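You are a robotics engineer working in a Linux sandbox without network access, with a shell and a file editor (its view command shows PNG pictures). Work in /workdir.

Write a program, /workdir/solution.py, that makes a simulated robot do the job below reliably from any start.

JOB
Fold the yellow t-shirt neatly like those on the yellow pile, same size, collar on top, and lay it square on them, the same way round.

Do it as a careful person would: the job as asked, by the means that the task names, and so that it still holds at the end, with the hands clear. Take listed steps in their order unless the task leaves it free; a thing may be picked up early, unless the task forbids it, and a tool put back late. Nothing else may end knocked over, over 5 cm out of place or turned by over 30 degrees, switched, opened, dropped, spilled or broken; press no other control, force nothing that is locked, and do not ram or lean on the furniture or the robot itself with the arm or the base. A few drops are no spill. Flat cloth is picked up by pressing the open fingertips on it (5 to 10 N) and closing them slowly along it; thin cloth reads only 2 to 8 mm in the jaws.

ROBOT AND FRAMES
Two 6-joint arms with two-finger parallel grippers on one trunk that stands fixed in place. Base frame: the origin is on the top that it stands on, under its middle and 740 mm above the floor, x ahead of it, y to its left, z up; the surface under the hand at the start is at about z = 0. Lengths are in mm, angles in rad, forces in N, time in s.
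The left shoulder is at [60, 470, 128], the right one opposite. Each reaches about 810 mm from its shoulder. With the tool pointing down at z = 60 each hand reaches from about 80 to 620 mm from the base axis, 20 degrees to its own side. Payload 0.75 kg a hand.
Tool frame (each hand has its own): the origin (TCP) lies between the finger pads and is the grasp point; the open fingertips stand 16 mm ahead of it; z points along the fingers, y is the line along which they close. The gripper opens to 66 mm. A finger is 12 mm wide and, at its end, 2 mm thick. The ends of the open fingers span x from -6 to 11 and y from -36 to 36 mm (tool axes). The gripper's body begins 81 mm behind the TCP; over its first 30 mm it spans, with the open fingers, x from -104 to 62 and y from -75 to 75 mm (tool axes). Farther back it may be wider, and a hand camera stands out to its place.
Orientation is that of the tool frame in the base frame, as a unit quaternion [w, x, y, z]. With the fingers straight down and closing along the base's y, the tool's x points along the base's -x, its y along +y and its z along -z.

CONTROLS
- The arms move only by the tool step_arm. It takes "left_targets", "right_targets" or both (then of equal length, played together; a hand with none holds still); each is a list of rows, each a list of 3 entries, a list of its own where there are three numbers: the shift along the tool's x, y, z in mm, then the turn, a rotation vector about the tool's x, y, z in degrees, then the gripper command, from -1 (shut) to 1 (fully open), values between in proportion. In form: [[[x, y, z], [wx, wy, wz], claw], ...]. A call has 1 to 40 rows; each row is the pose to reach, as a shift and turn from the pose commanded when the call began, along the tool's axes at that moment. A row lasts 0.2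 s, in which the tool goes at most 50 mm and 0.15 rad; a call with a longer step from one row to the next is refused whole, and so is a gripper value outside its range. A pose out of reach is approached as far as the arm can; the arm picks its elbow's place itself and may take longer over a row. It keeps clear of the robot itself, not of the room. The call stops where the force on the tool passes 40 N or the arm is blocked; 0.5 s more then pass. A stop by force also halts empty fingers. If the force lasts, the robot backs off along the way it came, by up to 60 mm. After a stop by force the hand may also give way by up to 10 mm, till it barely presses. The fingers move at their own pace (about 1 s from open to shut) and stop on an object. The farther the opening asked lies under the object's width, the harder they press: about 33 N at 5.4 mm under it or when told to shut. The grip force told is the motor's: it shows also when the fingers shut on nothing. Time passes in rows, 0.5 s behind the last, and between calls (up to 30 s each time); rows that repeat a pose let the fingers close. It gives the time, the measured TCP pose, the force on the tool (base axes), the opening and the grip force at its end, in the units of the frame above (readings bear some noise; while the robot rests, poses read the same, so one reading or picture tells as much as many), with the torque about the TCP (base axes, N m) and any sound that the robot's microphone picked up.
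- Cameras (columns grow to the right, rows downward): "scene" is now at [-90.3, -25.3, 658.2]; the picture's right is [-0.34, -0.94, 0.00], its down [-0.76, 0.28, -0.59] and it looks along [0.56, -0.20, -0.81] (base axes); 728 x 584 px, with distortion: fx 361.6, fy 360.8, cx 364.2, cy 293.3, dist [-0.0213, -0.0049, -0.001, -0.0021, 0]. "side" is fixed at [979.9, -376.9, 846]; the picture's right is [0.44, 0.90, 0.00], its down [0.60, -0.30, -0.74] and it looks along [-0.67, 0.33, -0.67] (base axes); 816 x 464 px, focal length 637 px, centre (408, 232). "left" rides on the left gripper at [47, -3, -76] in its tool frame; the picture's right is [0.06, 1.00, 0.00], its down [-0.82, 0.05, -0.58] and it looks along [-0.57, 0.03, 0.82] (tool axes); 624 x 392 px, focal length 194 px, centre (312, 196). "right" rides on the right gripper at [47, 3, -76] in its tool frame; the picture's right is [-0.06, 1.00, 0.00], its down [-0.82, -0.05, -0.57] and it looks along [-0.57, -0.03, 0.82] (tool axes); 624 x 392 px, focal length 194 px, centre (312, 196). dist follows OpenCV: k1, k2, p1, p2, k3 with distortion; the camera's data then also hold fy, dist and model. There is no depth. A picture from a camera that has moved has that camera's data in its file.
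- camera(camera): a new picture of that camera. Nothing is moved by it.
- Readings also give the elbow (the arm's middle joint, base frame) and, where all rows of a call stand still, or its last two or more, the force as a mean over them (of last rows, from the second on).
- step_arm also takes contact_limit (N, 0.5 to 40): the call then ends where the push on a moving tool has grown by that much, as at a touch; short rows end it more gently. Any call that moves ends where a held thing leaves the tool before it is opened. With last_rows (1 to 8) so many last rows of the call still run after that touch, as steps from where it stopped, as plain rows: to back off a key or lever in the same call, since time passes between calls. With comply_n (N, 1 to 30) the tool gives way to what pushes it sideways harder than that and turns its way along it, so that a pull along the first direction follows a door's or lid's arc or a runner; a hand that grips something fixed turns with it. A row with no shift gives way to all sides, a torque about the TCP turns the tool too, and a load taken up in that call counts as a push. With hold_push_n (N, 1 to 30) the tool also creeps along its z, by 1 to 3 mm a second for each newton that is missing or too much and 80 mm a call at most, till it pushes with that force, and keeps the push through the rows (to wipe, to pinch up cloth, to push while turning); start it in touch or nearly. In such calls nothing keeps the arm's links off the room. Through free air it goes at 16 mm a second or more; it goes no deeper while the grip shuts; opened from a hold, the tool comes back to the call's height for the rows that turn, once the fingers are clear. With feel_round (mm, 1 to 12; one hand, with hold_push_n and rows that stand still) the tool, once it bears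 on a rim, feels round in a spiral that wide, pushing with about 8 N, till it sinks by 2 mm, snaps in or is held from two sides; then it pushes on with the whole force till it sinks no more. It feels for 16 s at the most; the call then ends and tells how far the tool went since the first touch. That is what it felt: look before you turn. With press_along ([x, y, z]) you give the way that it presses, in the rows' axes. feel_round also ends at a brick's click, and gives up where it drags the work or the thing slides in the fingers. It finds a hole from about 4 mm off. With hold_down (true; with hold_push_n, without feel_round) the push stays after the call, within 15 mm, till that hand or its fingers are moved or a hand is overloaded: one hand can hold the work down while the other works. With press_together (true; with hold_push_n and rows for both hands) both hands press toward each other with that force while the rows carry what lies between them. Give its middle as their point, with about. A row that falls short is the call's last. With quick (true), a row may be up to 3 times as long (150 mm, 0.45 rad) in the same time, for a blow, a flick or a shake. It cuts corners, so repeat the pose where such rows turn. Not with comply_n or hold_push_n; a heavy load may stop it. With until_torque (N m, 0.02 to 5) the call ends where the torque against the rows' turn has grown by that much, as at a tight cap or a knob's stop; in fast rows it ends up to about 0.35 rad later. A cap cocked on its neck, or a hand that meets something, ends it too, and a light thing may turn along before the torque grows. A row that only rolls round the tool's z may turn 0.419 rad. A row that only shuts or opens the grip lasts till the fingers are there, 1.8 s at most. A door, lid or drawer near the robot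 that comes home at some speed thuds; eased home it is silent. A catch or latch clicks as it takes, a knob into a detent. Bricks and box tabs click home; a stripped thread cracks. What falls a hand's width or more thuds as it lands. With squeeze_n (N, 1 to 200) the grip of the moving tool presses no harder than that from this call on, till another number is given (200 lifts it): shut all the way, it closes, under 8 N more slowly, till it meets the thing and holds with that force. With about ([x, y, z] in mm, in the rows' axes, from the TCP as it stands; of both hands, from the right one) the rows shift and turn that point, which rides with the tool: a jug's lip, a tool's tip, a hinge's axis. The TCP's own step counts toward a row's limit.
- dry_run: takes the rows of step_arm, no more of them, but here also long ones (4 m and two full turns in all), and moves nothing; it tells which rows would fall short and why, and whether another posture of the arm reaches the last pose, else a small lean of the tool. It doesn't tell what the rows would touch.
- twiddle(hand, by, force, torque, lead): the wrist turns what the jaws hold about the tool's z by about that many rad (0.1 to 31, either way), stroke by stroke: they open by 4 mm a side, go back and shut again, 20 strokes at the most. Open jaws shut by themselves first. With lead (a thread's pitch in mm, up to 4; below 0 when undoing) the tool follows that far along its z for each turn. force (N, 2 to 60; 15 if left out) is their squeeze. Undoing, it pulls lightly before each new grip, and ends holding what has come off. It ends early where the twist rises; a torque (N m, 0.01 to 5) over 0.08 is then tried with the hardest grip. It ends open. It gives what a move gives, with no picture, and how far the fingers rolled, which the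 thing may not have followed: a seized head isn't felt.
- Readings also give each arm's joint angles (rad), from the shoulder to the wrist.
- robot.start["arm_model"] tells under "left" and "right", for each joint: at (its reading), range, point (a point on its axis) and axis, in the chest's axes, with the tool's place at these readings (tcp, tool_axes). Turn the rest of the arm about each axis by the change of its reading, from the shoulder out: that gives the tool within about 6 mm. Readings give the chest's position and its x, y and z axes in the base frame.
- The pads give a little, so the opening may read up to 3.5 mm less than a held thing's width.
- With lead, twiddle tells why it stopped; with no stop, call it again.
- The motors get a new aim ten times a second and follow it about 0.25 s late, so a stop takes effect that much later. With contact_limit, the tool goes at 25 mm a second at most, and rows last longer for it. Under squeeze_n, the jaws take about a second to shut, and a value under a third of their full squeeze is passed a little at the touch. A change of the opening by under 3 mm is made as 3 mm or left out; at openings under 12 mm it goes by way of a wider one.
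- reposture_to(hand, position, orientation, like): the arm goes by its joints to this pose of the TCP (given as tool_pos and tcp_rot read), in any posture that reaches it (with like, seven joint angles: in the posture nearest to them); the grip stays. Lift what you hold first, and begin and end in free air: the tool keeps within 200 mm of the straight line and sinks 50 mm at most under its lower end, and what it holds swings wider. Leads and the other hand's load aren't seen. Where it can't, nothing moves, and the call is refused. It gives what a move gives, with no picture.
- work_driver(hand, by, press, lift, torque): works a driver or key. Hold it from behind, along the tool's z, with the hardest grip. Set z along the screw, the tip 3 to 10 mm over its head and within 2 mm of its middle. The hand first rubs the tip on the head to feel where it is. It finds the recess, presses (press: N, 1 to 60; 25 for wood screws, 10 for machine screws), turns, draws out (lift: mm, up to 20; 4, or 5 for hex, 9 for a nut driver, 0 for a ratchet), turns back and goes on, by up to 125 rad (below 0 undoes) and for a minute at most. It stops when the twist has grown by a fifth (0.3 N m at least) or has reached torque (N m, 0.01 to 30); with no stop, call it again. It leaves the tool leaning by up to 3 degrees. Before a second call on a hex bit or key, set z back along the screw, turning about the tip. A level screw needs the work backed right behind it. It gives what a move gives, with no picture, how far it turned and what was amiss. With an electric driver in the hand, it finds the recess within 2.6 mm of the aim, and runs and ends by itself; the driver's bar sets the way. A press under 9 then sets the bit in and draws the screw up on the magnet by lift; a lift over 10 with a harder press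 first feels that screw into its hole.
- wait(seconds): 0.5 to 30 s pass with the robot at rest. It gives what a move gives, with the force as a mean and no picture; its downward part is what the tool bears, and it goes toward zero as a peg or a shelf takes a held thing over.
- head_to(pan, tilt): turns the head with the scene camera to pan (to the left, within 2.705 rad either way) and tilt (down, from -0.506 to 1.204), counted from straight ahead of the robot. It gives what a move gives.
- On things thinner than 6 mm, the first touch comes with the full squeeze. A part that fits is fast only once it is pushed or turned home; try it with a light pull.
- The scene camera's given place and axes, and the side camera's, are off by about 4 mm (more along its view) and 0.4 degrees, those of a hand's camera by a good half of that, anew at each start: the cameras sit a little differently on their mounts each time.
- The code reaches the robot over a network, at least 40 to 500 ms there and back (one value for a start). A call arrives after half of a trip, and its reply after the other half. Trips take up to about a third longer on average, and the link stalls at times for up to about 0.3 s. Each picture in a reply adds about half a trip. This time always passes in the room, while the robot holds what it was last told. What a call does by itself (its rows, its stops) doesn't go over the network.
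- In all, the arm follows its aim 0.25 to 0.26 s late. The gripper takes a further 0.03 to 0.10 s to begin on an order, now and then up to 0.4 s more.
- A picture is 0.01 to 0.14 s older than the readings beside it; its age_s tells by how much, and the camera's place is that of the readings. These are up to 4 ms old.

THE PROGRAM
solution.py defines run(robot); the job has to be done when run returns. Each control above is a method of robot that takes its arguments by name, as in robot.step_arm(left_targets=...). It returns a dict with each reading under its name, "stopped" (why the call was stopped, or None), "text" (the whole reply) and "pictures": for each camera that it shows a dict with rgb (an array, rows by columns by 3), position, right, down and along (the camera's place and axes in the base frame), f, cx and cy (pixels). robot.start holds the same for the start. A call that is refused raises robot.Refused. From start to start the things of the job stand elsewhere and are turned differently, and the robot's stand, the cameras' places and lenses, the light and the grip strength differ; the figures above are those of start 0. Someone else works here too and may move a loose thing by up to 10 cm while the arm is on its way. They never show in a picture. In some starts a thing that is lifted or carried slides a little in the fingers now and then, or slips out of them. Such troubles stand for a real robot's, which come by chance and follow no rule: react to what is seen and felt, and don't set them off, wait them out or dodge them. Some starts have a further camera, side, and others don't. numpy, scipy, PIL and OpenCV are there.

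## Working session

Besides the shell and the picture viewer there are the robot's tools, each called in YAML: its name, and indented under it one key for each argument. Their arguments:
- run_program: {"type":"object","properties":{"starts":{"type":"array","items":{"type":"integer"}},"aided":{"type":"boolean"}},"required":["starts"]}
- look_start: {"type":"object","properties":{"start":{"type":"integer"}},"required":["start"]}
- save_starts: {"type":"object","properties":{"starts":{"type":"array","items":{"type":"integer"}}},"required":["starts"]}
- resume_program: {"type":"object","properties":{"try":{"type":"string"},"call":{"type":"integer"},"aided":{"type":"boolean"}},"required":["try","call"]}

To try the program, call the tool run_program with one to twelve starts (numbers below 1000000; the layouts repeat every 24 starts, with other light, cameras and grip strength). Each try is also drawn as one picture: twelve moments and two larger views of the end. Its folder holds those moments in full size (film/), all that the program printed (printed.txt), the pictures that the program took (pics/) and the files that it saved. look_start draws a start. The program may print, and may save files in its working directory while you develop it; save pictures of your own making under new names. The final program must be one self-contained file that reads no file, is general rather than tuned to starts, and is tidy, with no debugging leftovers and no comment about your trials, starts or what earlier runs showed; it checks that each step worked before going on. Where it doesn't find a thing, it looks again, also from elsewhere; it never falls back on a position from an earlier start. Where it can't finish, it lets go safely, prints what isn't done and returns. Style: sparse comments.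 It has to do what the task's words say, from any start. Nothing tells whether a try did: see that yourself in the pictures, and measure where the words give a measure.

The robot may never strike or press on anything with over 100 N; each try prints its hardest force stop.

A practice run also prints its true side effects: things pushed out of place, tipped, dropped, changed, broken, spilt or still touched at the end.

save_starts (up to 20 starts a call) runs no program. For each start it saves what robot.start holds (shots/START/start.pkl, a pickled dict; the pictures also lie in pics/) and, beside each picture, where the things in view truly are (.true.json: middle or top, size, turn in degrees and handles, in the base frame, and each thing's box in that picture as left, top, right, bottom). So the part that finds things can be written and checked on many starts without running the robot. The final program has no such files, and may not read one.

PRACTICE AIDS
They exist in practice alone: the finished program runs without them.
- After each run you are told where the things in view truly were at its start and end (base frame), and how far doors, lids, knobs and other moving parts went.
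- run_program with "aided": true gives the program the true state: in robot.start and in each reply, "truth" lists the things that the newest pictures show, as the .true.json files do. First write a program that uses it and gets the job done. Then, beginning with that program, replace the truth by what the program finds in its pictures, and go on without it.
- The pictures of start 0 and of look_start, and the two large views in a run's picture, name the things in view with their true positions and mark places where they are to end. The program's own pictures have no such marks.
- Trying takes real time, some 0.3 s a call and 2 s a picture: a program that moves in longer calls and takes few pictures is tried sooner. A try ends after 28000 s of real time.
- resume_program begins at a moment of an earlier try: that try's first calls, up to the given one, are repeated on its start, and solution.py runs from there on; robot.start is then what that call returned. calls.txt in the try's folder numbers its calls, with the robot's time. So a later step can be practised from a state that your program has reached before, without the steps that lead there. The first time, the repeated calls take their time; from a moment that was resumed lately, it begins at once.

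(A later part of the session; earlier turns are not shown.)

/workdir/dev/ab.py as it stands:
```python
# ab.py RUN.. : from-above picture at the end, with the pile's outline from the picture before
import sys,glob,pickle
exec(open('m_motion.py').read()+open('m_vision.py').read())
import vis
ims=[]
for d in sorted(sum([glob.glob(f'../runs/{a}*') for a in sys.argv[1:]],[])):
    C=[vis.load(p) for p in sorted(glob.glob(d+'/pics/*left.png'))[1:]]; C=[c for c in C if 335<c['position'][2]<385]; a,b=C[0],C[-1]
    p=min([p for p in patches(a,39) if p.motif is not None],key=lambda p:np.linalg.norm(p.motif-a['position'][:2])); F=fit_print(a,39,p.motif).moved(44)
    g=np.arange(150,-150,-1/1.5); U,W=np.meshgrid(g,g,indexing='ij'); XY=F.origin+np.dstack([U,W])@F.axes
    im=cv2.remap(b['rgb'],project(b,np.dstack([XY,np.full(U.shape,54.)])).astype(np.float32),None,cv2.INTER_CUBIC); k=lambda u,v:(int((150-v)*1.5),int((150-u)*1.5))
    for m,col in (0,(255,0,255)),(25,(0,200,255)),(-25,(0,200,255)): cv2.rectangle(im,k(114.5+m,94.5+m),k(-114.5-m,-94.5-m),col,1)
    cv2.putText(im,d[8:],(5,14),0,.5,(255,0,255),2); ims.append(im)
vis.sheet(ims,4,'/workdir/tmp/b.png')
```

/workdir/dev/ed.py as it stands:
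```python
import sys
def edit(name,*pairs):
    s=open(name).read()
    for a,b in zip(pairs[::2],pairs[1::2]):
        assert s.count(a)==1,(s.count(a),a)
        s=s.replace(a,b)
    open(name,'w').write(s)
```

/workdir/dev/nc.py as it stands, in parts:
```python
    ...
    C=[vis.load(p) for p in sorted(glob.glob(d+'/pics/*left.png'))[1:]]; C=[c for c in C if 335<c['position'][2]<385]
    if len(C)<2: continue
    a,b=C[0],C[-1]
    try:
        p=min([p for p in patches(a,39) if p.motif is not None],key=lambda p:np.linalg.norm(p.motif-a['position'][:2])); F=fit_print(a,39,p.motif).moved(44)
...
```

```bash
cd /workdir; cat runs/062_start41/log.txt | tail -40; ls runs/062_start41; cat dev/le.py; cat dev/lb.py; cat dev/full2.py dev/dbg.py
```

```text
fold_side t77.1 w653 | l [193 142  80] e[  3   0 -46] F[  5 -11  -5] op 28.1 0 | r [149  13  80] e[ 12  -5 -58] F[ 0 -3 -7] op 28.1 0 
    ["right hand out of reach, approached as far as the arm can: row 2 (row 2: the arm would meet the robot's body; short by 15.0 mm and 0.0 rad)"]
      T [[262, 135, 2], [456, 77, 2], [491, -10, 1], [260, 70, 1], [304, 159, 2], [294, 40, 35]] 10.0
WHY right hand out of reach, approached as far as the arm can
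TROUBLE a move ended early (right hand out of reach, approached as far as the arm can)
park t82.1 w664 | l [290 300 290] e[-4  2  4] F[ -8   5 -10] op 34.3 0 | r [ 290 -300  290] e[-2 -4  4] F[ -8  -5 -11] op 37.0 0 
pile <[433.8 410.8] -17.8> (<[416.1 400.4] -20.8>, array([202.7, 197.1])) 278.0
fold <[239.2 -50.2] 71.5> [79.4  0. ] ([(15, -157, 91), (80, -204, 96), (170, -188, 94)], 'u', [(-70, -1, 214), (0, 0, 215), (70, 0, 222)])
hover t86.4 w676 | l [205 134  22] e[-3  2  4] F[ 2 -2  6] op 54.8 0 | r [162   5  22] e[-3  4 13] F[0 1 4] op 54.8 0 
press t88.0 w693 | l [205 134  -6] e[-2 -4 14] F[ 1  1 21] op 54.5 0 | r [162   5  -6] e[-3  6 16] F[-1  2  7] op 54.8 0 
      T [[264, 134, 2], [456, 77, 3], [491, -10, 1], [260, 68, 1], [303, 158, 2], [295, 39, 30]] 8.0
press t88.9 w705 | r [162   5 -16] e[-2  8 24] F[-3 -3 14] op 54.8 0 
press t89.7 w717 | r [162   5 -20] e[-2 10 28] F[ 0  1 19] op 54.8 0 
pinch t96.0 w822 | l [205 134  -6] e[ 1 -5 14] F[ 3 -1 18] op 6.9 21 | r [162   5 -20] e[ 0 11 27] F[ 1  2 17] op 4.6 11 
      T [[249, 137, 2], [437, 74, 5], [479, -9, 1], [247, 71, 1], [286, 159, 2], [277, 42, 35]] 8.0
pinch t97.2 w847 | l [205 134  40] e[-4  0  2] F[-1  1 -9] op 6.3 18 | r [162   5  40] e[-3  3 10] F[  0   1 -10] op 4.0 10 
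      T [[229, 149, 2], [430, 77, 6], [476, -3, 1], [239, 74, 1], [278, 164, 10], [269, 44, 64]] 16.0
fold_side t99.9 w884 | l [338  90 168] e[-7  1  4] F[-10   9  -6] op 6.3 19 | r [295 -39 168] e[-2  0 12] F[ 0 -1 -8] op 4.0 9 
      T [[336, 112, 120], [431, 76, 3], [476, -3, 1], [317, 62, 55], [353, 141, 105], [335, 24, 194]] 86.0
fold_side t101.2 w901 | l [300 102 135] e[-7  1  4] F[  8 -13   2] op 6.3 18 | r [257 -27 135] e[-4  0 16] F[1 3 6] op 4.0 8 
      T [[302, 122, 87], [429, 77, 3], [476, -3, 1], [277, 72, 20], [319, 149, 72], [312, 30, 162]] 64.0
fold_side t102.4 w918 | l [257 117 100] e[-6  2  3] F[  8 -13   0] op 6.3 18 | r [214 -12 100] e[-3  0 15] F[0 2 6] op 4.0 8 
      T [[264, 133, 53], [429, 77, 3], [476, -3, 1], [262, 67, 1], [292, 157, 40], [290, 37, 126]] 43.0
fold_side t103.9 w935 | l [219 129  55] e[-6  1  6] F[ 5 -7  2] op 6.3 18 | r [176   0  55] e[-2  1 14] F[0 1 7] op 4.0 8 
      T [[234, 142, 13], [429, 77, 3], [476, -3, 1], [260, 65, 1], [279, 162, 16], [274, 42, 83]] 22.0
fold_side t105.4 w952 | l [172 145  12] e[ 8 -3 16] F[ 1 -3  6] op 6.3 19 | r [129  16  12] e[21 -7 34] F[ 0 -6  4] op 4.0 8 
    ["right hand out of reach, approached as far as the arm can: row 3 (row 3: the arm would meet the robot's body; short by 17.0 mm and 0.0 rad)"]
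      T [[222, 151, 2], [416, 87, 5], [467, 11, 1], [251, 72, 1], [259, 170, 7], [257, 50, 58]] 13.0
WHY right hand out of reach, approached as far as the arm can
TROUBLE a move ended early (right hand out of reach, approached as far as the arm can)
let_go t109.8 w1000 | l [180 143  28] e[-1  1 -1] F[-1  2  4] op 49.5 0 | r [150  10  46] e[-2  0  0] F[  0 -11   0] op 49.8 0 
      T [[223, 150, 2], [416, 87, 5], [467, 12, 1], [250, 72, 1], [260, 170, 2], [255, 51, 36]] 10.0
park t114.7 w1010 | l [290 300 290] e[ 1 -2 -3] F[ -9   6 -10] op 37.6 0 | r [ 290 -300  290] e[ 1 -1 -1] F[ -8  -6 -11] op 36.6 0 
pile <[433.8 410.8] -17.7> (<[415.7 400.1] -19.7>, array([203.2, 196.7])) 278.0
fold <[196.2 -34.3] 70.1> [77.3  0. ] ([(15, -162, 85), (80, -212, 96), (170, -187, 97)], 'u', [(-70, -1, 212), (0, 0, 212), (70, -2, 216)])
hover t118.7 w1018 | l [167 151  22] e[ 0  4 -3] F[ 2 -2  5] op 52.5 0 | r [120  23  22] e[-2  0 13] F[0 3 5] op 52.8 0 
    ["right hand out of reach, approached as far as the arm can: row 14 (row 14: the arm would meet the robot's body; short by 12.0 mm and 0.0 rad)"]
WHY right hand out of reach, approached as far as the arm can
TROUBLE a move ended early (right hand out of reach, approached as far as the arm can)
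park t123.4 w1036 | l [290 300 290] e[ 0 -3 -6] F[ -8   4 -11] op 37.6 0 | r [ 290 -300  290] e[-1 -1 -6] F[ -9  -6 -10] op 35.6 0 
calls.txt
film
film.png
hover.txt
log.txt
pics
printed.txt
solution.py
view01.pkl
view02.pkl
view03.pkl
view04.pkl
view05.pkl
view06.pkl
view07.pkl
view08.pkl
view09.pkl
view10.pkl
import sys,glob,pickle,re
exec(open('m_motion.py').read()+open('m_vision.py').read()+open('m_task.py').read())
import vis
np.set_printoptions(precision=2,suppress=True,linewidth=200)
num=lambda l:np.array(re.findall(r'-?\d+\.?\d*',l),float)
X=[];Y=[]
for d in sorted(sum([glob.glob(f'../runs/{a}*') for a in sys.argv[1:]],[])):
    N=[p for p in sorted(glob.glob(d+'/pics/*left.png'))[1:] if 335<vis.load(p)['position'][2]<385]
    if len(N)<2: continue
    a,b=vis.load(N[0]),vis.load(N[1]); src=open(d+'/solution.py').read()
    al=np.array(eval(re.search(r'SWEEP_ALLOWANCE = (.*)',src)[1]))
    L=open(d+'/log.txt').read().split('\n'); last=lambda w:num([l for l in L if l.startswith(w)][-1]); bn,pn,cl,tb,ab=map(last,('bundle','pile','clamp','table','above'))
    p=min([p for p in patches(a,39) if p.motif is not None],key=lambda p:np.linalg.norm(p.motif-a['position'][:2])); F=fit_print(a,39,p.motif).moved(44)
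    P,ps=min(patches(a,30),key=lambda p:np.linalg.norm(p.middle-F.origin)).box(F.yaw)
    q=min(patches(b,54),key=lambda p:np.linalg.norm(p.middle-F.origin)); B,s=q.box(F.yaw); M=fit_print(b,54,q.motif)
    G=Frame(pn[:2],pn[2]); BB=Frame(bn[:2],bn[2]); J=type('J',(),dict(pile=G))
    if 'def place' in src: al[:2]+=G.local(Job.place(J).origin)
    yaw=(B.yaw-P.yaw+M.yaw-F.yaw)/2-al[2]; u,v=P.local(B.origin)-al[:2]
    T=lambda k:[num(l)[:18].reshape(-1,3) for l in L[:k] if l.strip().startswith('T [')][-1][:,:2]
    ix=lambda w:max(i for i,l in enumerate(L) if l.startswith(w))
    D=BB.local(T(ix('clamp')))-BB.local(T(ix('bundle')))
    Y.append([u,v,yaw,v-100*np.radians(yaw),v+100*np.radians(yaw)]); X.append([*D[5],np.degrees((D[4,1]-D[5,1])/115),*ab[:3],*cl,tb[0],bn[4],bn[6],bn[2],*pn[:3]])
X=np.array(X);Y=np.array(Y); names='pushu pushv pushyaw abu abv abyaw clu clv table W prv byaw px py pyaw'.split()
print(len(X),Y.mean(0),Y.std(0)); print(names); print(X.mean(0)); print(X.std(0))
for j,n in enumerate('u v yaw near far'.split()):
    print(n,(100*np.array([np.corrcoef(Y[:,j],c)[0,1] for c in X.T])).round())
    S=[]
    for _ in range(3):
        def fit(S):
            A=np.c_[X[:,S],np.ones(len(X))]; w=np.linalg.lstsq(A,Y[:,j],rcond=None)[0]; H=np.diag(A@np.linalg.pinv(A)); return np.sqrt(np.mean(((Y[:,j]-A@w)/(1-H))**2)),w
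        S.append(min((k for k in range(X.shape[1]) if k not in S),key=lambda k:fit(S+[k])[0])); e,w=fit(S); print('   ',[names[k] for k in S],round(e,1),w)
import sys,glob,pickle,re
exec(open('m_motion.py').read()+open('m_vision.py').read())
import vis
np.set_printoptions(precision=1,suppress=True,linewidth=200)
R=[]
for d in sorted(sum([glob.glob(f'../runs/{a}*') for a in sys.argv[1:]],[])):
    C=[vis.load(p) for p in sorted(glob.glob(d+'/pics/*left.png'))[1:]]; C=[c for c in C if 335<c['position'][2]<385]; a=C[0]
    if len(C)<2 or '057_start12' in d: continue
    al=np.array(eval(re.search(r'SWEEP_ALLOWANCE = (.*)',open(d+'/solution.py').read())[1]))
    p=min([p for p in patches(a,39) if p.motif is not None],key=lambda p:np.linalg.norm(p.motif-a['position'][:2])); F=fit_print(a,39,p.motif).moved(44)
    P,ps=min(patches(a,30),key=lambda p:np.linalg.norm(p.middle-F.origin)).box(F.yaw)
    o=[]
    for b in C[1],C[-1]:
        q=min(patches(b,54),key=lambda p:np.linalg.norm(p.middle-F.origin)); B,s=q.box(F.yaw)
        o+=[*P.local(B.origin),B.yaw-P.yaw,fit_print(b,54,q.motif).yaw-F.yaw]
    spot=F(-50,54); base=shoulder('left')[:2]-spot
    sw=F.yaw+90-25-((heading(base)-np.degrees(np.arcsin(min(1,185/np.linalg.norm(base))))+90)%360-90)
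    R.append([int(d[8:11]),int(d.split('start')[1]),*F.origin,F.yaw,sw,*o,*(s-ps),len(C)-2,*al])
R=np.array(R); np.save('lb.npy',R)
for r in R[np.argsort(R[:,5])]: print('%d_%d pile %.0f %.0f %.0f sw %.0f | land %.0f %.0f %.1f (%.1f) | end %.0f %.0f %.1f (%.1f) | d %.0f %.0f n%d'%tuple(r[:17]))
for k in np.unique(R[:,0]): print(k,R[R[:,0]==k,6:16].mean(0),R[R[:,0]==k,6:16].std(0))
def run(robot):
    J=Job(robot); CAMS.update(lay=['scene']); J.work()


import time, json, sys
T0=time.time(); LOG=open('log.txt','w'); HOV=open('hover.txt','w'); CAMS={}
np.set_printoptions(precision=1,suppress=True)
def log(*a): print(*a,file=LOG,flush=True)
Frame.__repr__=lambda s:f'<{s.origin} {s.yaw:.1f}>'
_play=Arms.play
def play(s,hands):
    f=sys._getframe(2)
    while f.f_code.co_name in ('carry','move'): f=f.f_back
    tag=f.f_code.co_name
    try: why=_play(s,hands)
    finally:
        r=s.reply
        log(f"{tag} t{r['t']:.1f} w{time.time()-T0:.0f}",*[f"| {h[0]} {s.aim[h][0].round().astype(int)} e{(s.tip(h)-s.aim[h][0]).round().astype(int)} F{np.round(r[h+'_contact_force']).astype(int)} op {r[h+'_opening']} {r[h+'_gripper_force']:.0f}" for h in hands],r['stopped'] or '')
        extra=[l for l in r['text'].split('\n') if not l.startswith(('t:','left_','right_','chest','head','truth')) and 'allow a turn' not in l]
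        if extra: log('   ',extra)
        for t in r.get('truth',[]):
            if t['name']=='yellow t-shirt':
                q=np.array(t['own_corners']+[t['neck'],[*t['centre'][:2],t['top_z']]]).astype(int)
                if np.abs(q-getattr(s,'lastq',0)).max()>2: log('      T',q.tolist(),t['centre'][2]); s.lastq=q
    for c in CAMS.get(tag,()):
        try: s.robot.camera(camera=c)
        except s.robot.Refused: pass
    if why: log('WHY',why)
    return why
Arms.play=play
_picture=Job.picture
def picture(s,*a,**k):
    c=_picture(s,*a,**k); s.n=getattr(s,'n',0)+1
    import pickle; pickle.dump((sys._getframe(1).f_code.co_name,c,{h:s.arms.pose(h)+(s.arms.opening(h),) for h in SIDE}),open(f'view{s.n:02d}.pkl','wb'))
    return c
Job.picture=picture
def resumed(robot,cal=None):
    if 'left_tool_pos' not in robot.start: robot.start=robot.wait(seconds=0.5)
    J=Job(robot); A=J.arms
    if cal: J.camera_shift[:2]=-np.array(cal[2]); A.correct('left',np.array(cal[0])); A.correct('right',np.array(cal[1]))
    for h,k in SIDE.items():
        p=np.array([290,300.*k,290])
        if np.linalg.norm(A.tip(h)-p)<25:
            A.aim[h]=(p,facing(),A.aim[h][2]); A.sense[h]=np.array([0,0,-1.]); A.sent[h]=A.lead(h,p,facing())
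    return J
_ti=Trouble.__init__
def ti(s,*a): log('TROUBLE',*a); _ti(s,*a)
Trouble.__init__=ti
def prof(s,p,us):
    L=s.local(p.points); return [(u,int(L[abs(L[:,0]-u)<8,1].min(initial=0)),int(L[abs(L[:,0]-u)<8,1].max(initial=0))) for u in us],'u',[(v,int(L[abs(L[:,1]-v)<8,0].min(initial=999)),int(L[abs(L[:,1]-v)<8,0].max(initial=0))) for v in (-70,0,70)]
def side(robot):
    try: robot.camera(camera='side')
    except robot.Refused: pass
def final(J):
    c=J.picture(); side(J.robot); p=min(patches(c,PILE_TOP+18),key=lambda p:np.linalg.norm(p.middle-J.pile.origin)); b,sz=p.box(J.pile.yaw)
    log('FINAL',J.pile.local(b.origin),b.yaw-J.pile.yaw,sz,None if p.motif is None else J.pile.local(p.motif),prof(J.pile,p,(-90,0,80)))
def survey(J,F,z,name,low=True):
    import pickle
    A=J.arms; V=[]
    for du,dv in ((0,0),(-10,-45),(40,0),(-10,45)):
        rot=facing(F.yaw,-25); tip=at(F(du-15,dv),z+200)-rot@HAND_CAMERA
        A.move({'left':([(tip+[0,0,50],rot,66)] if not V else [])+[(tip,rot,66)]}); V.append(A.picture('left'))
    pickle.dump((F.origin,F.yaw,z,V),open(f'sv_{name}.pkl','wb'))

def assume(J,hand,prev,last):
    A=J.arms; A.aim[hand]=prev
    for aim in A.sample({hand:[last]},100,1)[0][hand]: A.row(hand,aim,A.sent[hand])

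def peek(J):
    c=J.picture(); side(J.robot)
    for p in patches(c,63):
        if p.motif is not None and np.linalg.norm(p.motif-J.pile.origin)<130:
            f=fit_print(c,63,p.motif); log('peek',J.pile.local(f.origin),round(f.yaw-J.pile.yaw,1))
```

```bash
cd /workdir; head -70 runs/062_start41/log.txt | cut -c1-220; cat runs/062_start41/printed.txt | tail -20
```

```text
park t2.0 w3 | l [290 300 290] e[-1  2 -2] F[-1 -1 -9] op 35.6 0 | r [ 290 -300  290] e[ 0 -1 -1] F[10  8  8] op 36.0 0 
      T [[115, 179, 2], [64, -150, 2], [393, -288, 3], [470, 211, 3], [519, -52, 2], [318, -21, 9]] 2.0
pile <[438.7 408.6] -17.7> (<[420.7 398.1] -18.7>, array([203.7, 196.2])) 276.0
shirt <[90.5 15. ] -9.2> 1.0
calibrate t7.6 w10 | l [317 102 150] e[-1  3  2] F[-9 11 -3] op 53.5 0 | r [ 278 -139  150] e[-2 -3  2] F[-2 -5  1] op 53.1 0 
calibrate t11.2 w16 | l [206  42 120] e[ 2  2 -1] F[ 11 -10  -2] op 53.5 0 | r [192 -47 120] e[-2 -3  0] F[3 2 4] op 53.1 0 
calibrate t15.2 w23 | l [273  77 160] e[1 0 2] F[-7 14 -5] op 53.5 0 | r [ 244 -101  160] e[-1  1  4] F[ -7 -10  -5] op 53.1 0 
park t20.6 w31 | l [290 300 290] e[0 1 1] F[ 0 -1 -8] op 35.6 0 | r [ 290 -300  290] e[ 0 -1  0] F[ 0  2 -8] op 35.3 0 
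seen 6 {'left': array([ 0.8, -1.3,  1.7, -2.9, -1.7,  4.3]), 'right': array([-2.5,  0.2, -0.2,  3.6,  3.5,  3.7])} [ 4.8 -2.2  0. ]
pile <[433.9 410.8] -17.7> (<[416.1 400.6] -19.7>, array([203.1, 196.6])) 278.0
shirt <[85.7 17.2] -9.2> 1.0
hover t25.6 w39 | l [315 122  22] e[0 1 3] F[ 3 -2  6] op 54.5 0 | r [ 271 -154   22] e[-2  1  6] F[1 1 6] op 53.1 0 
press t27.8 w70 | l [315 122  -6] e[ 2 -6 12] F[ 6 -6 18] op 52.8 0 | r [ 271 -154   -6] e[-1  3  8] F[-1  0 16] op 53.1 0 
      T [[120, 180, 2], [65, -150, 2], [392, -287, 3], [464, 211, 3], [518, -51, 2], [318, -21, 10]] 2.0
pinch t30.0 w114 | l [315 122  -6] e[ 1 -7 12] F[ 1 -1 17] op 5.0 33 | r [ 271 -154   -6] e[0 4 8] F[ 0  2 14] op 3.6 33 
      T [[143, 175, 2], [91, -155, 2], [368, -283, 3], [438, 213, 3], [494, -47, 2], [313, -20, 29]] 3.0
pinch t31.1 w134 | l [315 122  40] e[-2 -1 -1] F[-2  0 -8] op 5.0 33 | r [ 271 -154   40] e[-1  1  0] F[ 0  2 -9] op 3.6 33 
      T [[144, 172, 2], [98, -158, 2], [361, -280, 3], [425, 219, 3], [482, -42, 2], [308, -19, 63]] 10.0
fold_hem t34.0 w191 | l [358 210 235] e[0 0 0] F[ 0 -1 -8] op 5.0 33 | r [314 -66 235] e[-3  2  3] F[ -7 -15  -9] op 3.3 33 
      T [[331, 226, 52], [292, -84, 57], [280, -104, 95], [337, 265, 102], [339, 77, 37], [337, 74, 261]] 154.0
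fold_hem t37.0 w244 | l [247 208 225] e[-1  0  2] F[-2 12 -8] op 4.6 33 | r [510 112 225] e[-3 -1  8] F[0 1 6] op 3.3 33 
      T [[225, 176, 45], [536, 119, 55], [534, 94, 102], [194, 191, 93], [385, 180, 37], [377, 168, 248]] 151.0
fold_hem t40.5 w301 | l [194  62  85] e[2 1 2] F[-1 15 -2] op 4.6 34 | r [457 -33  85] e[0 2 3] F[7 8 2] op 3.3 33 
      T [[203, 155, 2], [516, 74, 2], [514, 8, 1], [177, 106, 1], [370, 155, 2], [338, 58, 110]] 31.0
fold_hem t42.2 w322 | l [172   1  12] e[3 2 1] F[ 0 19  2] op 4.6 33 | r [435 -94  12] e[-2 -1 -2] F[14 14 -4] op 3.3 32 
      T [[195, 153, 2], [511, 60, 3], [504, -10, 1], [166, 88, 1], [360, 143, 2], [326, 30, 31]] 8.0
fold_hem t43.4 w337 | l [172   1  12] e[ 1  0 -1] F[1 2 2] op 29.7 0 | r [435 -94  12] e[-2 -3 -2] F[13 11 -3] op 30.4 0 
      T [[195, 154, 2], [510, 60, 3], [503, -11, 1], [166, 87, 1], [360, 143, 2], [325, 30, 23]] 7.0
fold_hem t45.2 w346 | l [169  -8  80] e[ 1  2 -3] F[  2 -23   1] op 29.7 0 | r [ 432 -104   80] e[0 1 3] F[-15 -14  -3] op 30.4 0 
park t51.7 w351 | l [290 300 290] e[0 1 1] F[-1  0 -9] op 35.6 0 | r [ 290 -300  290] e[1 0 1] F[ 0  1 -8] op 36.3 0 
pile <[433.8 410.8] -17.7> (<[415.7 400.1] -18.7>, array([203.8, 196.2])) 278.0
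fold <[287.4 -63.8] 71.0> [77.7  0. ] ([(15, -164, 160), (80, -212, 215), (170, -193, 179)], 'u', [(-70, -1, 216), (0, -1, 213), (70, -1, 221)])
pile <[433.8 410.8] -17.8> (<[416.1 400.4] -19.8>, array([203.3, 196.6])) 278.0
fold <[287.4 -63.8] 71.0> [77.7 -0. ] ([(15, -165, 160), (80, -212, 215), (170, -193, 179)], 'u', [(-70, 0, 216), (0, -1, 213), (70, -1, 221)])
hover t56.2 w362 | l [255 121  22] e[-1  1  2] F[ 2 -3  6] op 52.8 0 | r [210  -8  22] e[1 1 1] F[ 0 -3  4] op 52.1 0 
press t57.8 w378 | l [255 121  -6] e[ 1 -3 12] F[ 2  0 20] op 53.1 1 | r [210  -8  -6] e[ 2  3 10] F[ 2  2 14] op 52.5 0 
press t58.8 w391 | r [210  -8 -10] e[ 2  5 14] F[ 0  1 16] op 52.1 0 
      T [[198, 154, 2], [510, 59, 4], [503, -11, 1], [166, 88, 1], [360, 143, 2], [326, 30, 22]] 6.0
pinch t65.2 w492 | l [255 121  -6] e[ 1 -6 12] F[-1  0 18] op 7.9 14 | r [210  -8 -10] e[ 3  6 14] F[ 0  2 16] op 7.3 12 
      T [[217, 143, 2], [490, 62, 5], [494, -15, 1], [167, 88, 1], [339, 146, 2], [315, 33, 30]] 8.0
pinch t66.5 w514 | l [255 121  40] e[-1 -1 -1] F[-2  0 -9] op 7.3 12 | r [210  -8  40] e[-1 -1 -2] F[ 2  1 -9] op 6.9 10 
      T [[233, 144, 2], [482, 67, 5], [494, -15, 1], [168, 87, 1], [332, 151, 7], [310, 34, 62]] 15.0
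fold_side t69.2 w549 | l [387  75 168] e[-2 -1  2] F[-14  11  -7] op 7.3 11 | r [343 -53 168] e[-2  0  2] F[-3 -5 -8] op 6.9 10 
      T [[384, 95, 120], [483, 66, 2], [493, -15, 1], [334, 59, 61], [409, 127, 102], [386, 11, 192]] 85.0
fold_side t70.4 w567 | l [349  88 135] e[-1  0 -1] F[ 12 -13   1] op 7.3 11 | r [305 -40 135] e[-2 -1 -2] F[ 8 17  2] op 6.9 10 
      T [[349, 107, 84], [481, 66, 2], [494, -15, 1], [299, 74, 24], [374, 137, 67], [362, 18, 156]] 60.0
fold_side t71.7 w584 | l [307 103 100] e[ 0 -1 -1] F[  9 -12  -1] op 7.3 11 | r [262 -26 100] e[-1 -3  2] F[2 3 6] op 6.9 10 
      T [[311, 118, 49], [480, 66, 2], [494, -15, 1], [282, 66, 1], [345, 146, 36], [340, 24, 124]] 41.0
fold_side t73.1 w601 | l [269 116  55] e[-1  1  0] F[  8 -13  -2] op 7.3 11 | r [225 -13  55] e[ 0 -2  4] F[1 3 5] op 6.9 10 
      T [[272, 132, 5], [480, 66, 2], [494, -15, 1], [279, 64, 1], [332, 151, 10], [323, 30, 80]] 20.0
fold_side t74.7 w624 | l [222 132  12] e[ 1 -1  5] F[ 3 -7  4] op 7.3 12 | r [177   4  12] e[ 2 -4  1] F[  1 -11   4] op 6.9 10 
      T [[263, 136, 2], [456, 77, 3], [491, -10, 1], [261, 69, 1], [303, 159, 3], [295, 39, 38]] 10.0
fold_side t76.1 w641 | l [222 132  14] e[1 0 1] F[ 3 -9  0] op 28.1 0 | r [177   4  14] e[ 1 -2 -2] F[  0 -10   0] op 28.1 0 
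fold_side t77.1 w653 | l [193 142  80] e[  3   0 -46] F[  5 -11  -5] op 28.1 0 | r [149  13  80] e[ 12  -5 -58] F[ 0 -3 -7] op 28.1 0 
    ["right hand out of reach, approached as far as the arm can: row 2 (row 2: the arm would meet the robot's body; short by 15.0 mm and 0.0 rad)"]
      T [[262, 135, 2], [456, 77, 2], [491, -10, 1], [260, 70, 1], [304, 159, 2], [294, 40, 35]] 10.0
WHY right hand out of reach, approached as far as the arm can
TROUBLE a move ended early (right hand out of reach, approached as far as the arm can)
park t82.1 w664 | l [290 300 290] e[-4  2  4] F[ -8   5 -10] op 34.3 0 | r [ 290 -300  290] e[-2 -4  4] F[ -8  -5 -11] op 37.0 0 
pile <[433.8 410.8] -17.8> (<[416.1 400.4] -20.8>, array([202.7, 197.1])) 278.0
fold <[239.2 -50.2] 71.5> [79.4  0. ] ([(15, -157, 91), (80, -204, 96), (170, -188, 94)], 'u', [(-70, -1, 214), (0, 0, 215), (70, 0, 222)])
hover t86.4 w676 | l [205 134  22] e[-3  2  4] F[ 2 -2  6] op 54.8 0 | r [162   5  22] e[-3  4 13] F[0 1 4] op 54.8 0 
press t88.0 w693 | l [205 134  -6] e[-2 -4 14] F[ 1  1 21] op 54.5 0 | r [162   5  -6] e[-3  6 16] F[-1  2  7] op 54.8 0 
      T [[264, 134, 2], [456, 77, 3], [491, -10, 1], [260, 68, 1], [303, 158, 2], [295, 39, 30]] 8.0
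press t88.9 w705 | r [162   5 -16] e[-2  8 24] F[-3 -3 14] op 54.8 0 
press t89.7 w717 | r [162   5 -20] e[-2 10 28] F[ 0  1 19] op 54.8 0 
pinch t96.0 w822 | l [205 134  -6] e[ 1 -5 14] F[ 3 -1 18] op 6.9 21 | r [162   5 -20] e[ 0 11 27] F[ 1  2 17] op 4.6 11 
      T [[249, 137, 2], [437, 74, 5], [479, -9, 1], [247, 71, 1], [286, 159, 2], [277, 42, 35]] 8.0
pinch t97.2 w847 | l [205 134  40] e[-4  0  2] F[-1  1 -9] op 6.3 18 | r [162   5  40] e[-3  3 10] F[  0   1 -10] op 4.0 10 
      T [[229, 149, 2], [430, 77, 6], [476, -3, 1], [239, 74, 1], [278, 164, 10], [269, 44, 64]] 16.0
Stopped: a move ended early (right hand out of reach, approached as far as the arm can). Not done: folding the left side, folding the right side, laying the shirt on the pile, squaring the shirt with the pile.
```

View /workdir/runs/062_start41/film.png

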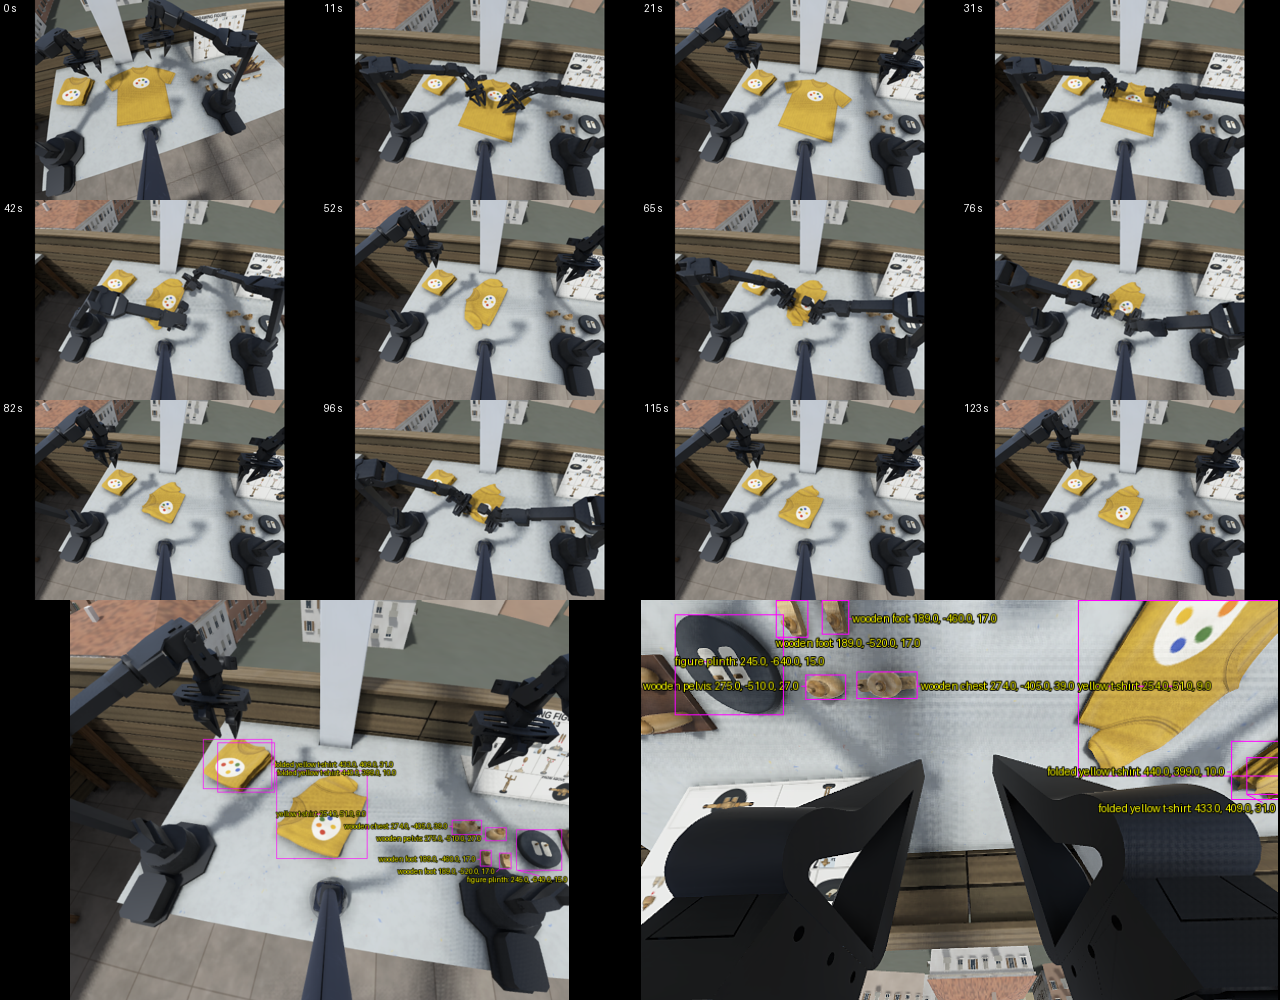

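```bash
cd /workdir/dev; python3 lb.py 062; python3 ab.py 062; for d in ../runs/062_*; do echo $d $(grep -E '^(pushed|table|clamp|hangs|TROUBLE)' $d/log.txt | tr '\n' ' '); grep RESULT $d/log.txt; cat $d/printed.txt; done
```

```text
../runs/062_start105 table 0.4129230597484863 pushed [ 0.2 -1.7] 0.2 clamp [-6.2 14.3]
RESULT [ -1.3 -15.8] -3.6 22 [213.7 194.1] 172
RESULT [ -1.1 -10.6] -2.8 15 [213.9 196.6] 173
RESULT [-1.6 -9.9] -1.9 13 [214.5 195.3] 173
The shirt lies folded on the pile.
../runs/062_start41 TROUBLE a move ended early (right hand out of reach, approached as far as the arm can) TROUBLE a move ended early (right hand out of reach, approached as far as the arm can) TROUBLE a move ended early (right hand out of reach, approached as far as the arm can)
Stopped: a move ended early (right hand out of reach, approached as far as the arm can). Not done: folding the left side, folding the right side, laying the shirt on the pile, squaring the shirt with the pile.
../runs/062_start46 table 2.8120647064001894 pushed [-0.4 1.6] 0.0 clamp [-6.5 10.6]
RESULT [3.7 6.3] -1.5 9 [207.  175.9] 120
The shirt lies folded on the pile.
../runs/062_start62 table 0.699343696604668 pushed [-3.1 -3.6] 0.9 clamp [-11.7 13.5]
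RESULT [ -4.1 -17.4] 4.3 25 [219.6 190.9] 160
RESULT [-0.9 -7.9] 2.3 12 [217.  184.2] 159
RESULT [-0.8 -5.4] 1.6 8 [217.3 182.8] 157
The shirt lies folded on the pile.
../runs/062_start71 table 4.7860709375075885 pushed [-4.8 -1.2] 1.6 clamp [-9.9 9.8]
RESULT [-9.9 -1.9] 3.5 16 [216.9 187.6] 114
RESULT [-5.  -1.8] 1.2 7 [214.9 186.8] 117
The shirt lies folded on the pile.
../runs/062_start84 table 1.717045581791023 pushed [-4.1 -2.3] 1.0 clamp [-8.4 10.8]
RESULT [ 2.7 -7.5] 10.4 26 [214.6 185. ] 157
RESULT [ 3.2 -5.5] 8.9 21 [213.7 184.6] 158
RESULT [ 1.5 -3.7] 6.4 15 [212.2 182. ] 158
The shirt lies folded on the pile.
../runs/062_start85 table 2.653373823378807 pushed [-0.1 -1.2] -0.0 clamp [-5.4 13.5]
RESULT [4.6 5.5] 1.6 8 [211.1 182.6] 153
The shirt lies folded on the pile.
../runs/062_start87 table 0.3639001011298113 pushed [-3.3 -1.4] 0.8 clamp [-4.6 10.1]
RESULT [ 0.9 -5.3] 5.8 15 [211.  178.7] 131
RESULT [ 0.6 -5.8] 3.1 11 [211.3 178.2] 131
RESULT [ 0.6 -4.2] 4.0 11 [211.3 178.3] 131
The shirt lies folded on the pile.
../runs/062_start88 table 3.1776232063371985 pushed [ 0.8 -1.8] -1.3 clamp [-15.9 12.7]
RESULT [-6.7 -4.3] -4.4 14 [204.8 176.6] 192
RESULT [-5.  -3.6] -1.0 7 [204.5 175.6] 193
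The shirt lies folded on the pile.
../runs/062_start90 table 0.17269696188992256 pushed [-2.1 -0.4] 0.2 clamp [-7.6 12.1]
RESULT [-13.3  -8.5] 5.8 23 [219.7 179.9] 131
RESULT [-3.9 -3.7] 1.6 7 [216.1 179.2] 141
The shirt lies folded on the pile.
../runs/062_start92 table -1.6955224989087476 pushed [ 0. -0.4] -0.7 clamp [-4.7 12.7]
RESULT [ 3.4 -6.8] -0.8 8 [212.1 184.5] 128
The shirt lies folded on the pile.
../runs/062_start98 table 5.308553178518661 pushed [-1.4 1.6] -0.4 clamp [-5. 14.5]
RESULT [-2.4  4.5] -2.1 8 [208.8 166.2] 184
The shirt lies folded on the pile.Traceback (most recent call last):
  File "/workdir/dev/lb.py", line 7, in <module>
    C=[vis.load(p) for p in sorted(glob.glob(d+'/pics/*left.png'))[1:]]; C=[c for c in C if 335<c['position'][2]<385]; a=C[0]
                                                                                                                         ~^^^
IndexError: list index out of range
Traceback (most recent call last):
  File "/workdir/dev/ab.py", line 7, in <module>
    C=[vis.load(p) for p in sorted(glob.glob(d+'/pics/*left.png'))[1:]]; C=[c for c in C if 335<c['position'][2]<385]; a,b=C[0],C[-1]
                                                                                                                           ~^^^
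IndexError: list index out of range
```

View /workdir/tmp/b.png

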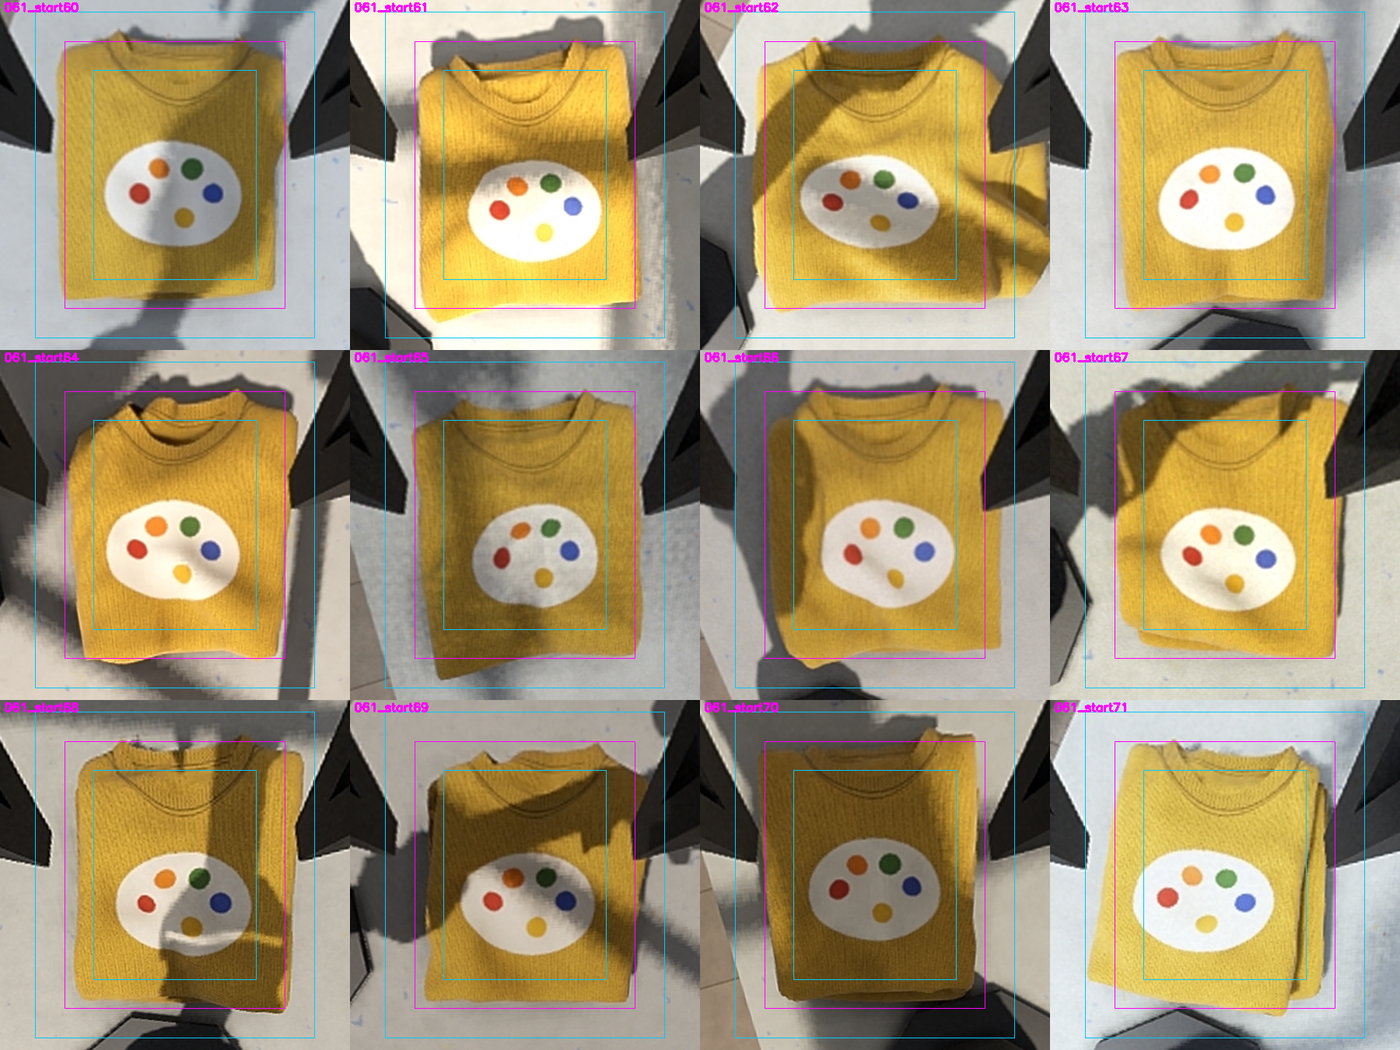

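```bash
cd /workdir/dev; python3 - <<'E'
from ed import edit
edit('lb.py',"<385]; a=C[0]\n    if len(C)<2 or '057_start12' in d: continue","<385]\n    if len(C)<2 or '057_start12' in d: continue\n    a=C[0]")
edit('ab.py',"<385]; a,b=C[0],C[-1]","<385]\n    if len(C)<2: continue\n    a,b=C[0],C[-1]")
E
python3 lb.py 062; python3 ab.py 062; python3 le.py 062
```

```text
62_105 pile 349 551 -2 sw -105 | land 2 -12 -0.5 (-6.4) | end 2 -9 -1.5 (-4.1) | d 4 19 n2
62_46 pile 306 491 -14 sw -97 | land 8 10 -1.5 (-3.2) | end 8 10 -1.5 (-3.2) | d 3 5 n0
62_84 pile 355 501 15 sw -67 | land 6 -6 11.0 (9.6) | end 5 -4 11.0 (2.0) | d 5 7 n2
62_87 pile 292 531 13 sw -65 | land 6 -5 6.0 (5.5) | end 7 -3 6.0 (2.8) | d 6 5 n2
62_90 pile 297 322 -22 sw -62 | land -9 -10 7.0 (5.4) | end -2 -6 4.0 (-0.9) | d 5 2 n1
62_92 pile 303 469 6 sw -50 | land 7 -4 -2.0 (-0.8) | end 7 -4 -2.0 (-0.8) | d 3 9 n0
62_71 pile 289 509 22 sw -26 | land -5 0 5.0 (2.4) | end -2 1 3.5 (-1.0) | d 10 16 n1
62_85 pile 258 250 -4 sw -15 | land 7 7 0.0 (0.3) | end 7 7 0.0 (0.3) | d 3 7 n0
62_62 pile 300 306 26 sw 7 | land 1 -12 4.0 (4.8) | end 5 -8 2.0 (1.4) | d 9 6 n2
62_98 pile 212 254 20 sw 36 | land 2 3 0.5 (-2.9) | end 2 3 0.5 (-2.9) | d 2 -6 n0
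62_88 pile 249 266 37 sw 36 | land -1 -3 -2.0 (-5.8) | end 0 -3 -1.0 (-1.7) | d 0 2 n1
62.0 [ 2.3 -3.   2.5  0.8  3.5 -1.6  1.9 -0.7  4.5  6.5] [5.1 6.9 4.1 4.9 3.4 5.6 3.8 2.1 2.7 6.5]
11 [ 8.52 -1.16 -1.04  0.66 -2.97] [ 4.86  6.63  4.45 11.88  8.19]
['pushu', 'pushv', 'pushyaw', 'abu', 'abv', 'abyaw', 'clu', 'clv', 'table', 'W', 'prv', 'byaw', 'px', 'py', 'pyaw']
[ -3.53  -8.33   5.63   0.25  -2.94   0.07  -7.81  12.24   1.86 181.64  -3.63  16.97 288.59 412.45   9.15]
[  1.7    2.11   1.11   3.51   3.02   0.29   3.35   1.6    2.02   7.44   2.16   1.41  37.6  119.47  17.45]
u [ 22.  -9.   5. -38. -47.  41.  41.  19. -26.  30.  -0.  20.  15.  13.  23.]
    ['clu'] 5.3 [ 0.6  13.18]
    ['clu', 'pyaw'] 5.3 [ 1.12  0.18 15.59]
    ['clu', 'pyaw', 'abu'] 5.2 [ 1.22  0.18 -0.63 16.54]
v [ 31.  66. -35.  53. -26. -32.  23. -17.  61. -19.  15. -55. -47. -19. -14.]
    ['pushv'] 6.0 [ 2.08 16.15]
    ['pushv', 'table'] 5.3 [ 1.76  1.64 10.46]
    ['pushv', 'table', 'clv'] 5.2 [ 1.86  1.58 -0.93 22.78]
yaw [-63. -37.  24. -16.   9. -51.   3. -51. -16. -36.  21.  52.  34.  11.   3.]
    ['pushu'] 4.2 [-1.65 -6.86]
    ['pushu', 'pushyaw'] 3.9 [-2.91 -2.49  2.71]
    ['pushu', 'pushyaw', 'clu'] 3.3 [-3.68 -3.4   0.55  9.42]
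near [ 58.  61. -35.  39. -20.  16.  11.  23.  45.  13.  -5. -64. -49. -18. -10.]
    ['byaw'] 11.1 [-5.42 92.6 ]
    ['byaw', 'pushu'] 10.0 [-4.09  2.66 79.44]
    ['byaw', 'pushu', 'py'] 10.2 [-4.73  3.4   0.03 81.05]
far [-35.  19.  -5.  28. -12. -74.  21. -62.  34. -50.  32.   5.  -6.  -5.  -9.]
    ['abyaw'] 6.7 [-21.22  -1.43]
    ['abyaw', 'clu'] 5.9 [-24.86   1.11   7.47]
    ['abyaw', 'clu', 'pyaw'] 5.4 [-26.83   1.57   0.15   9.93]
```

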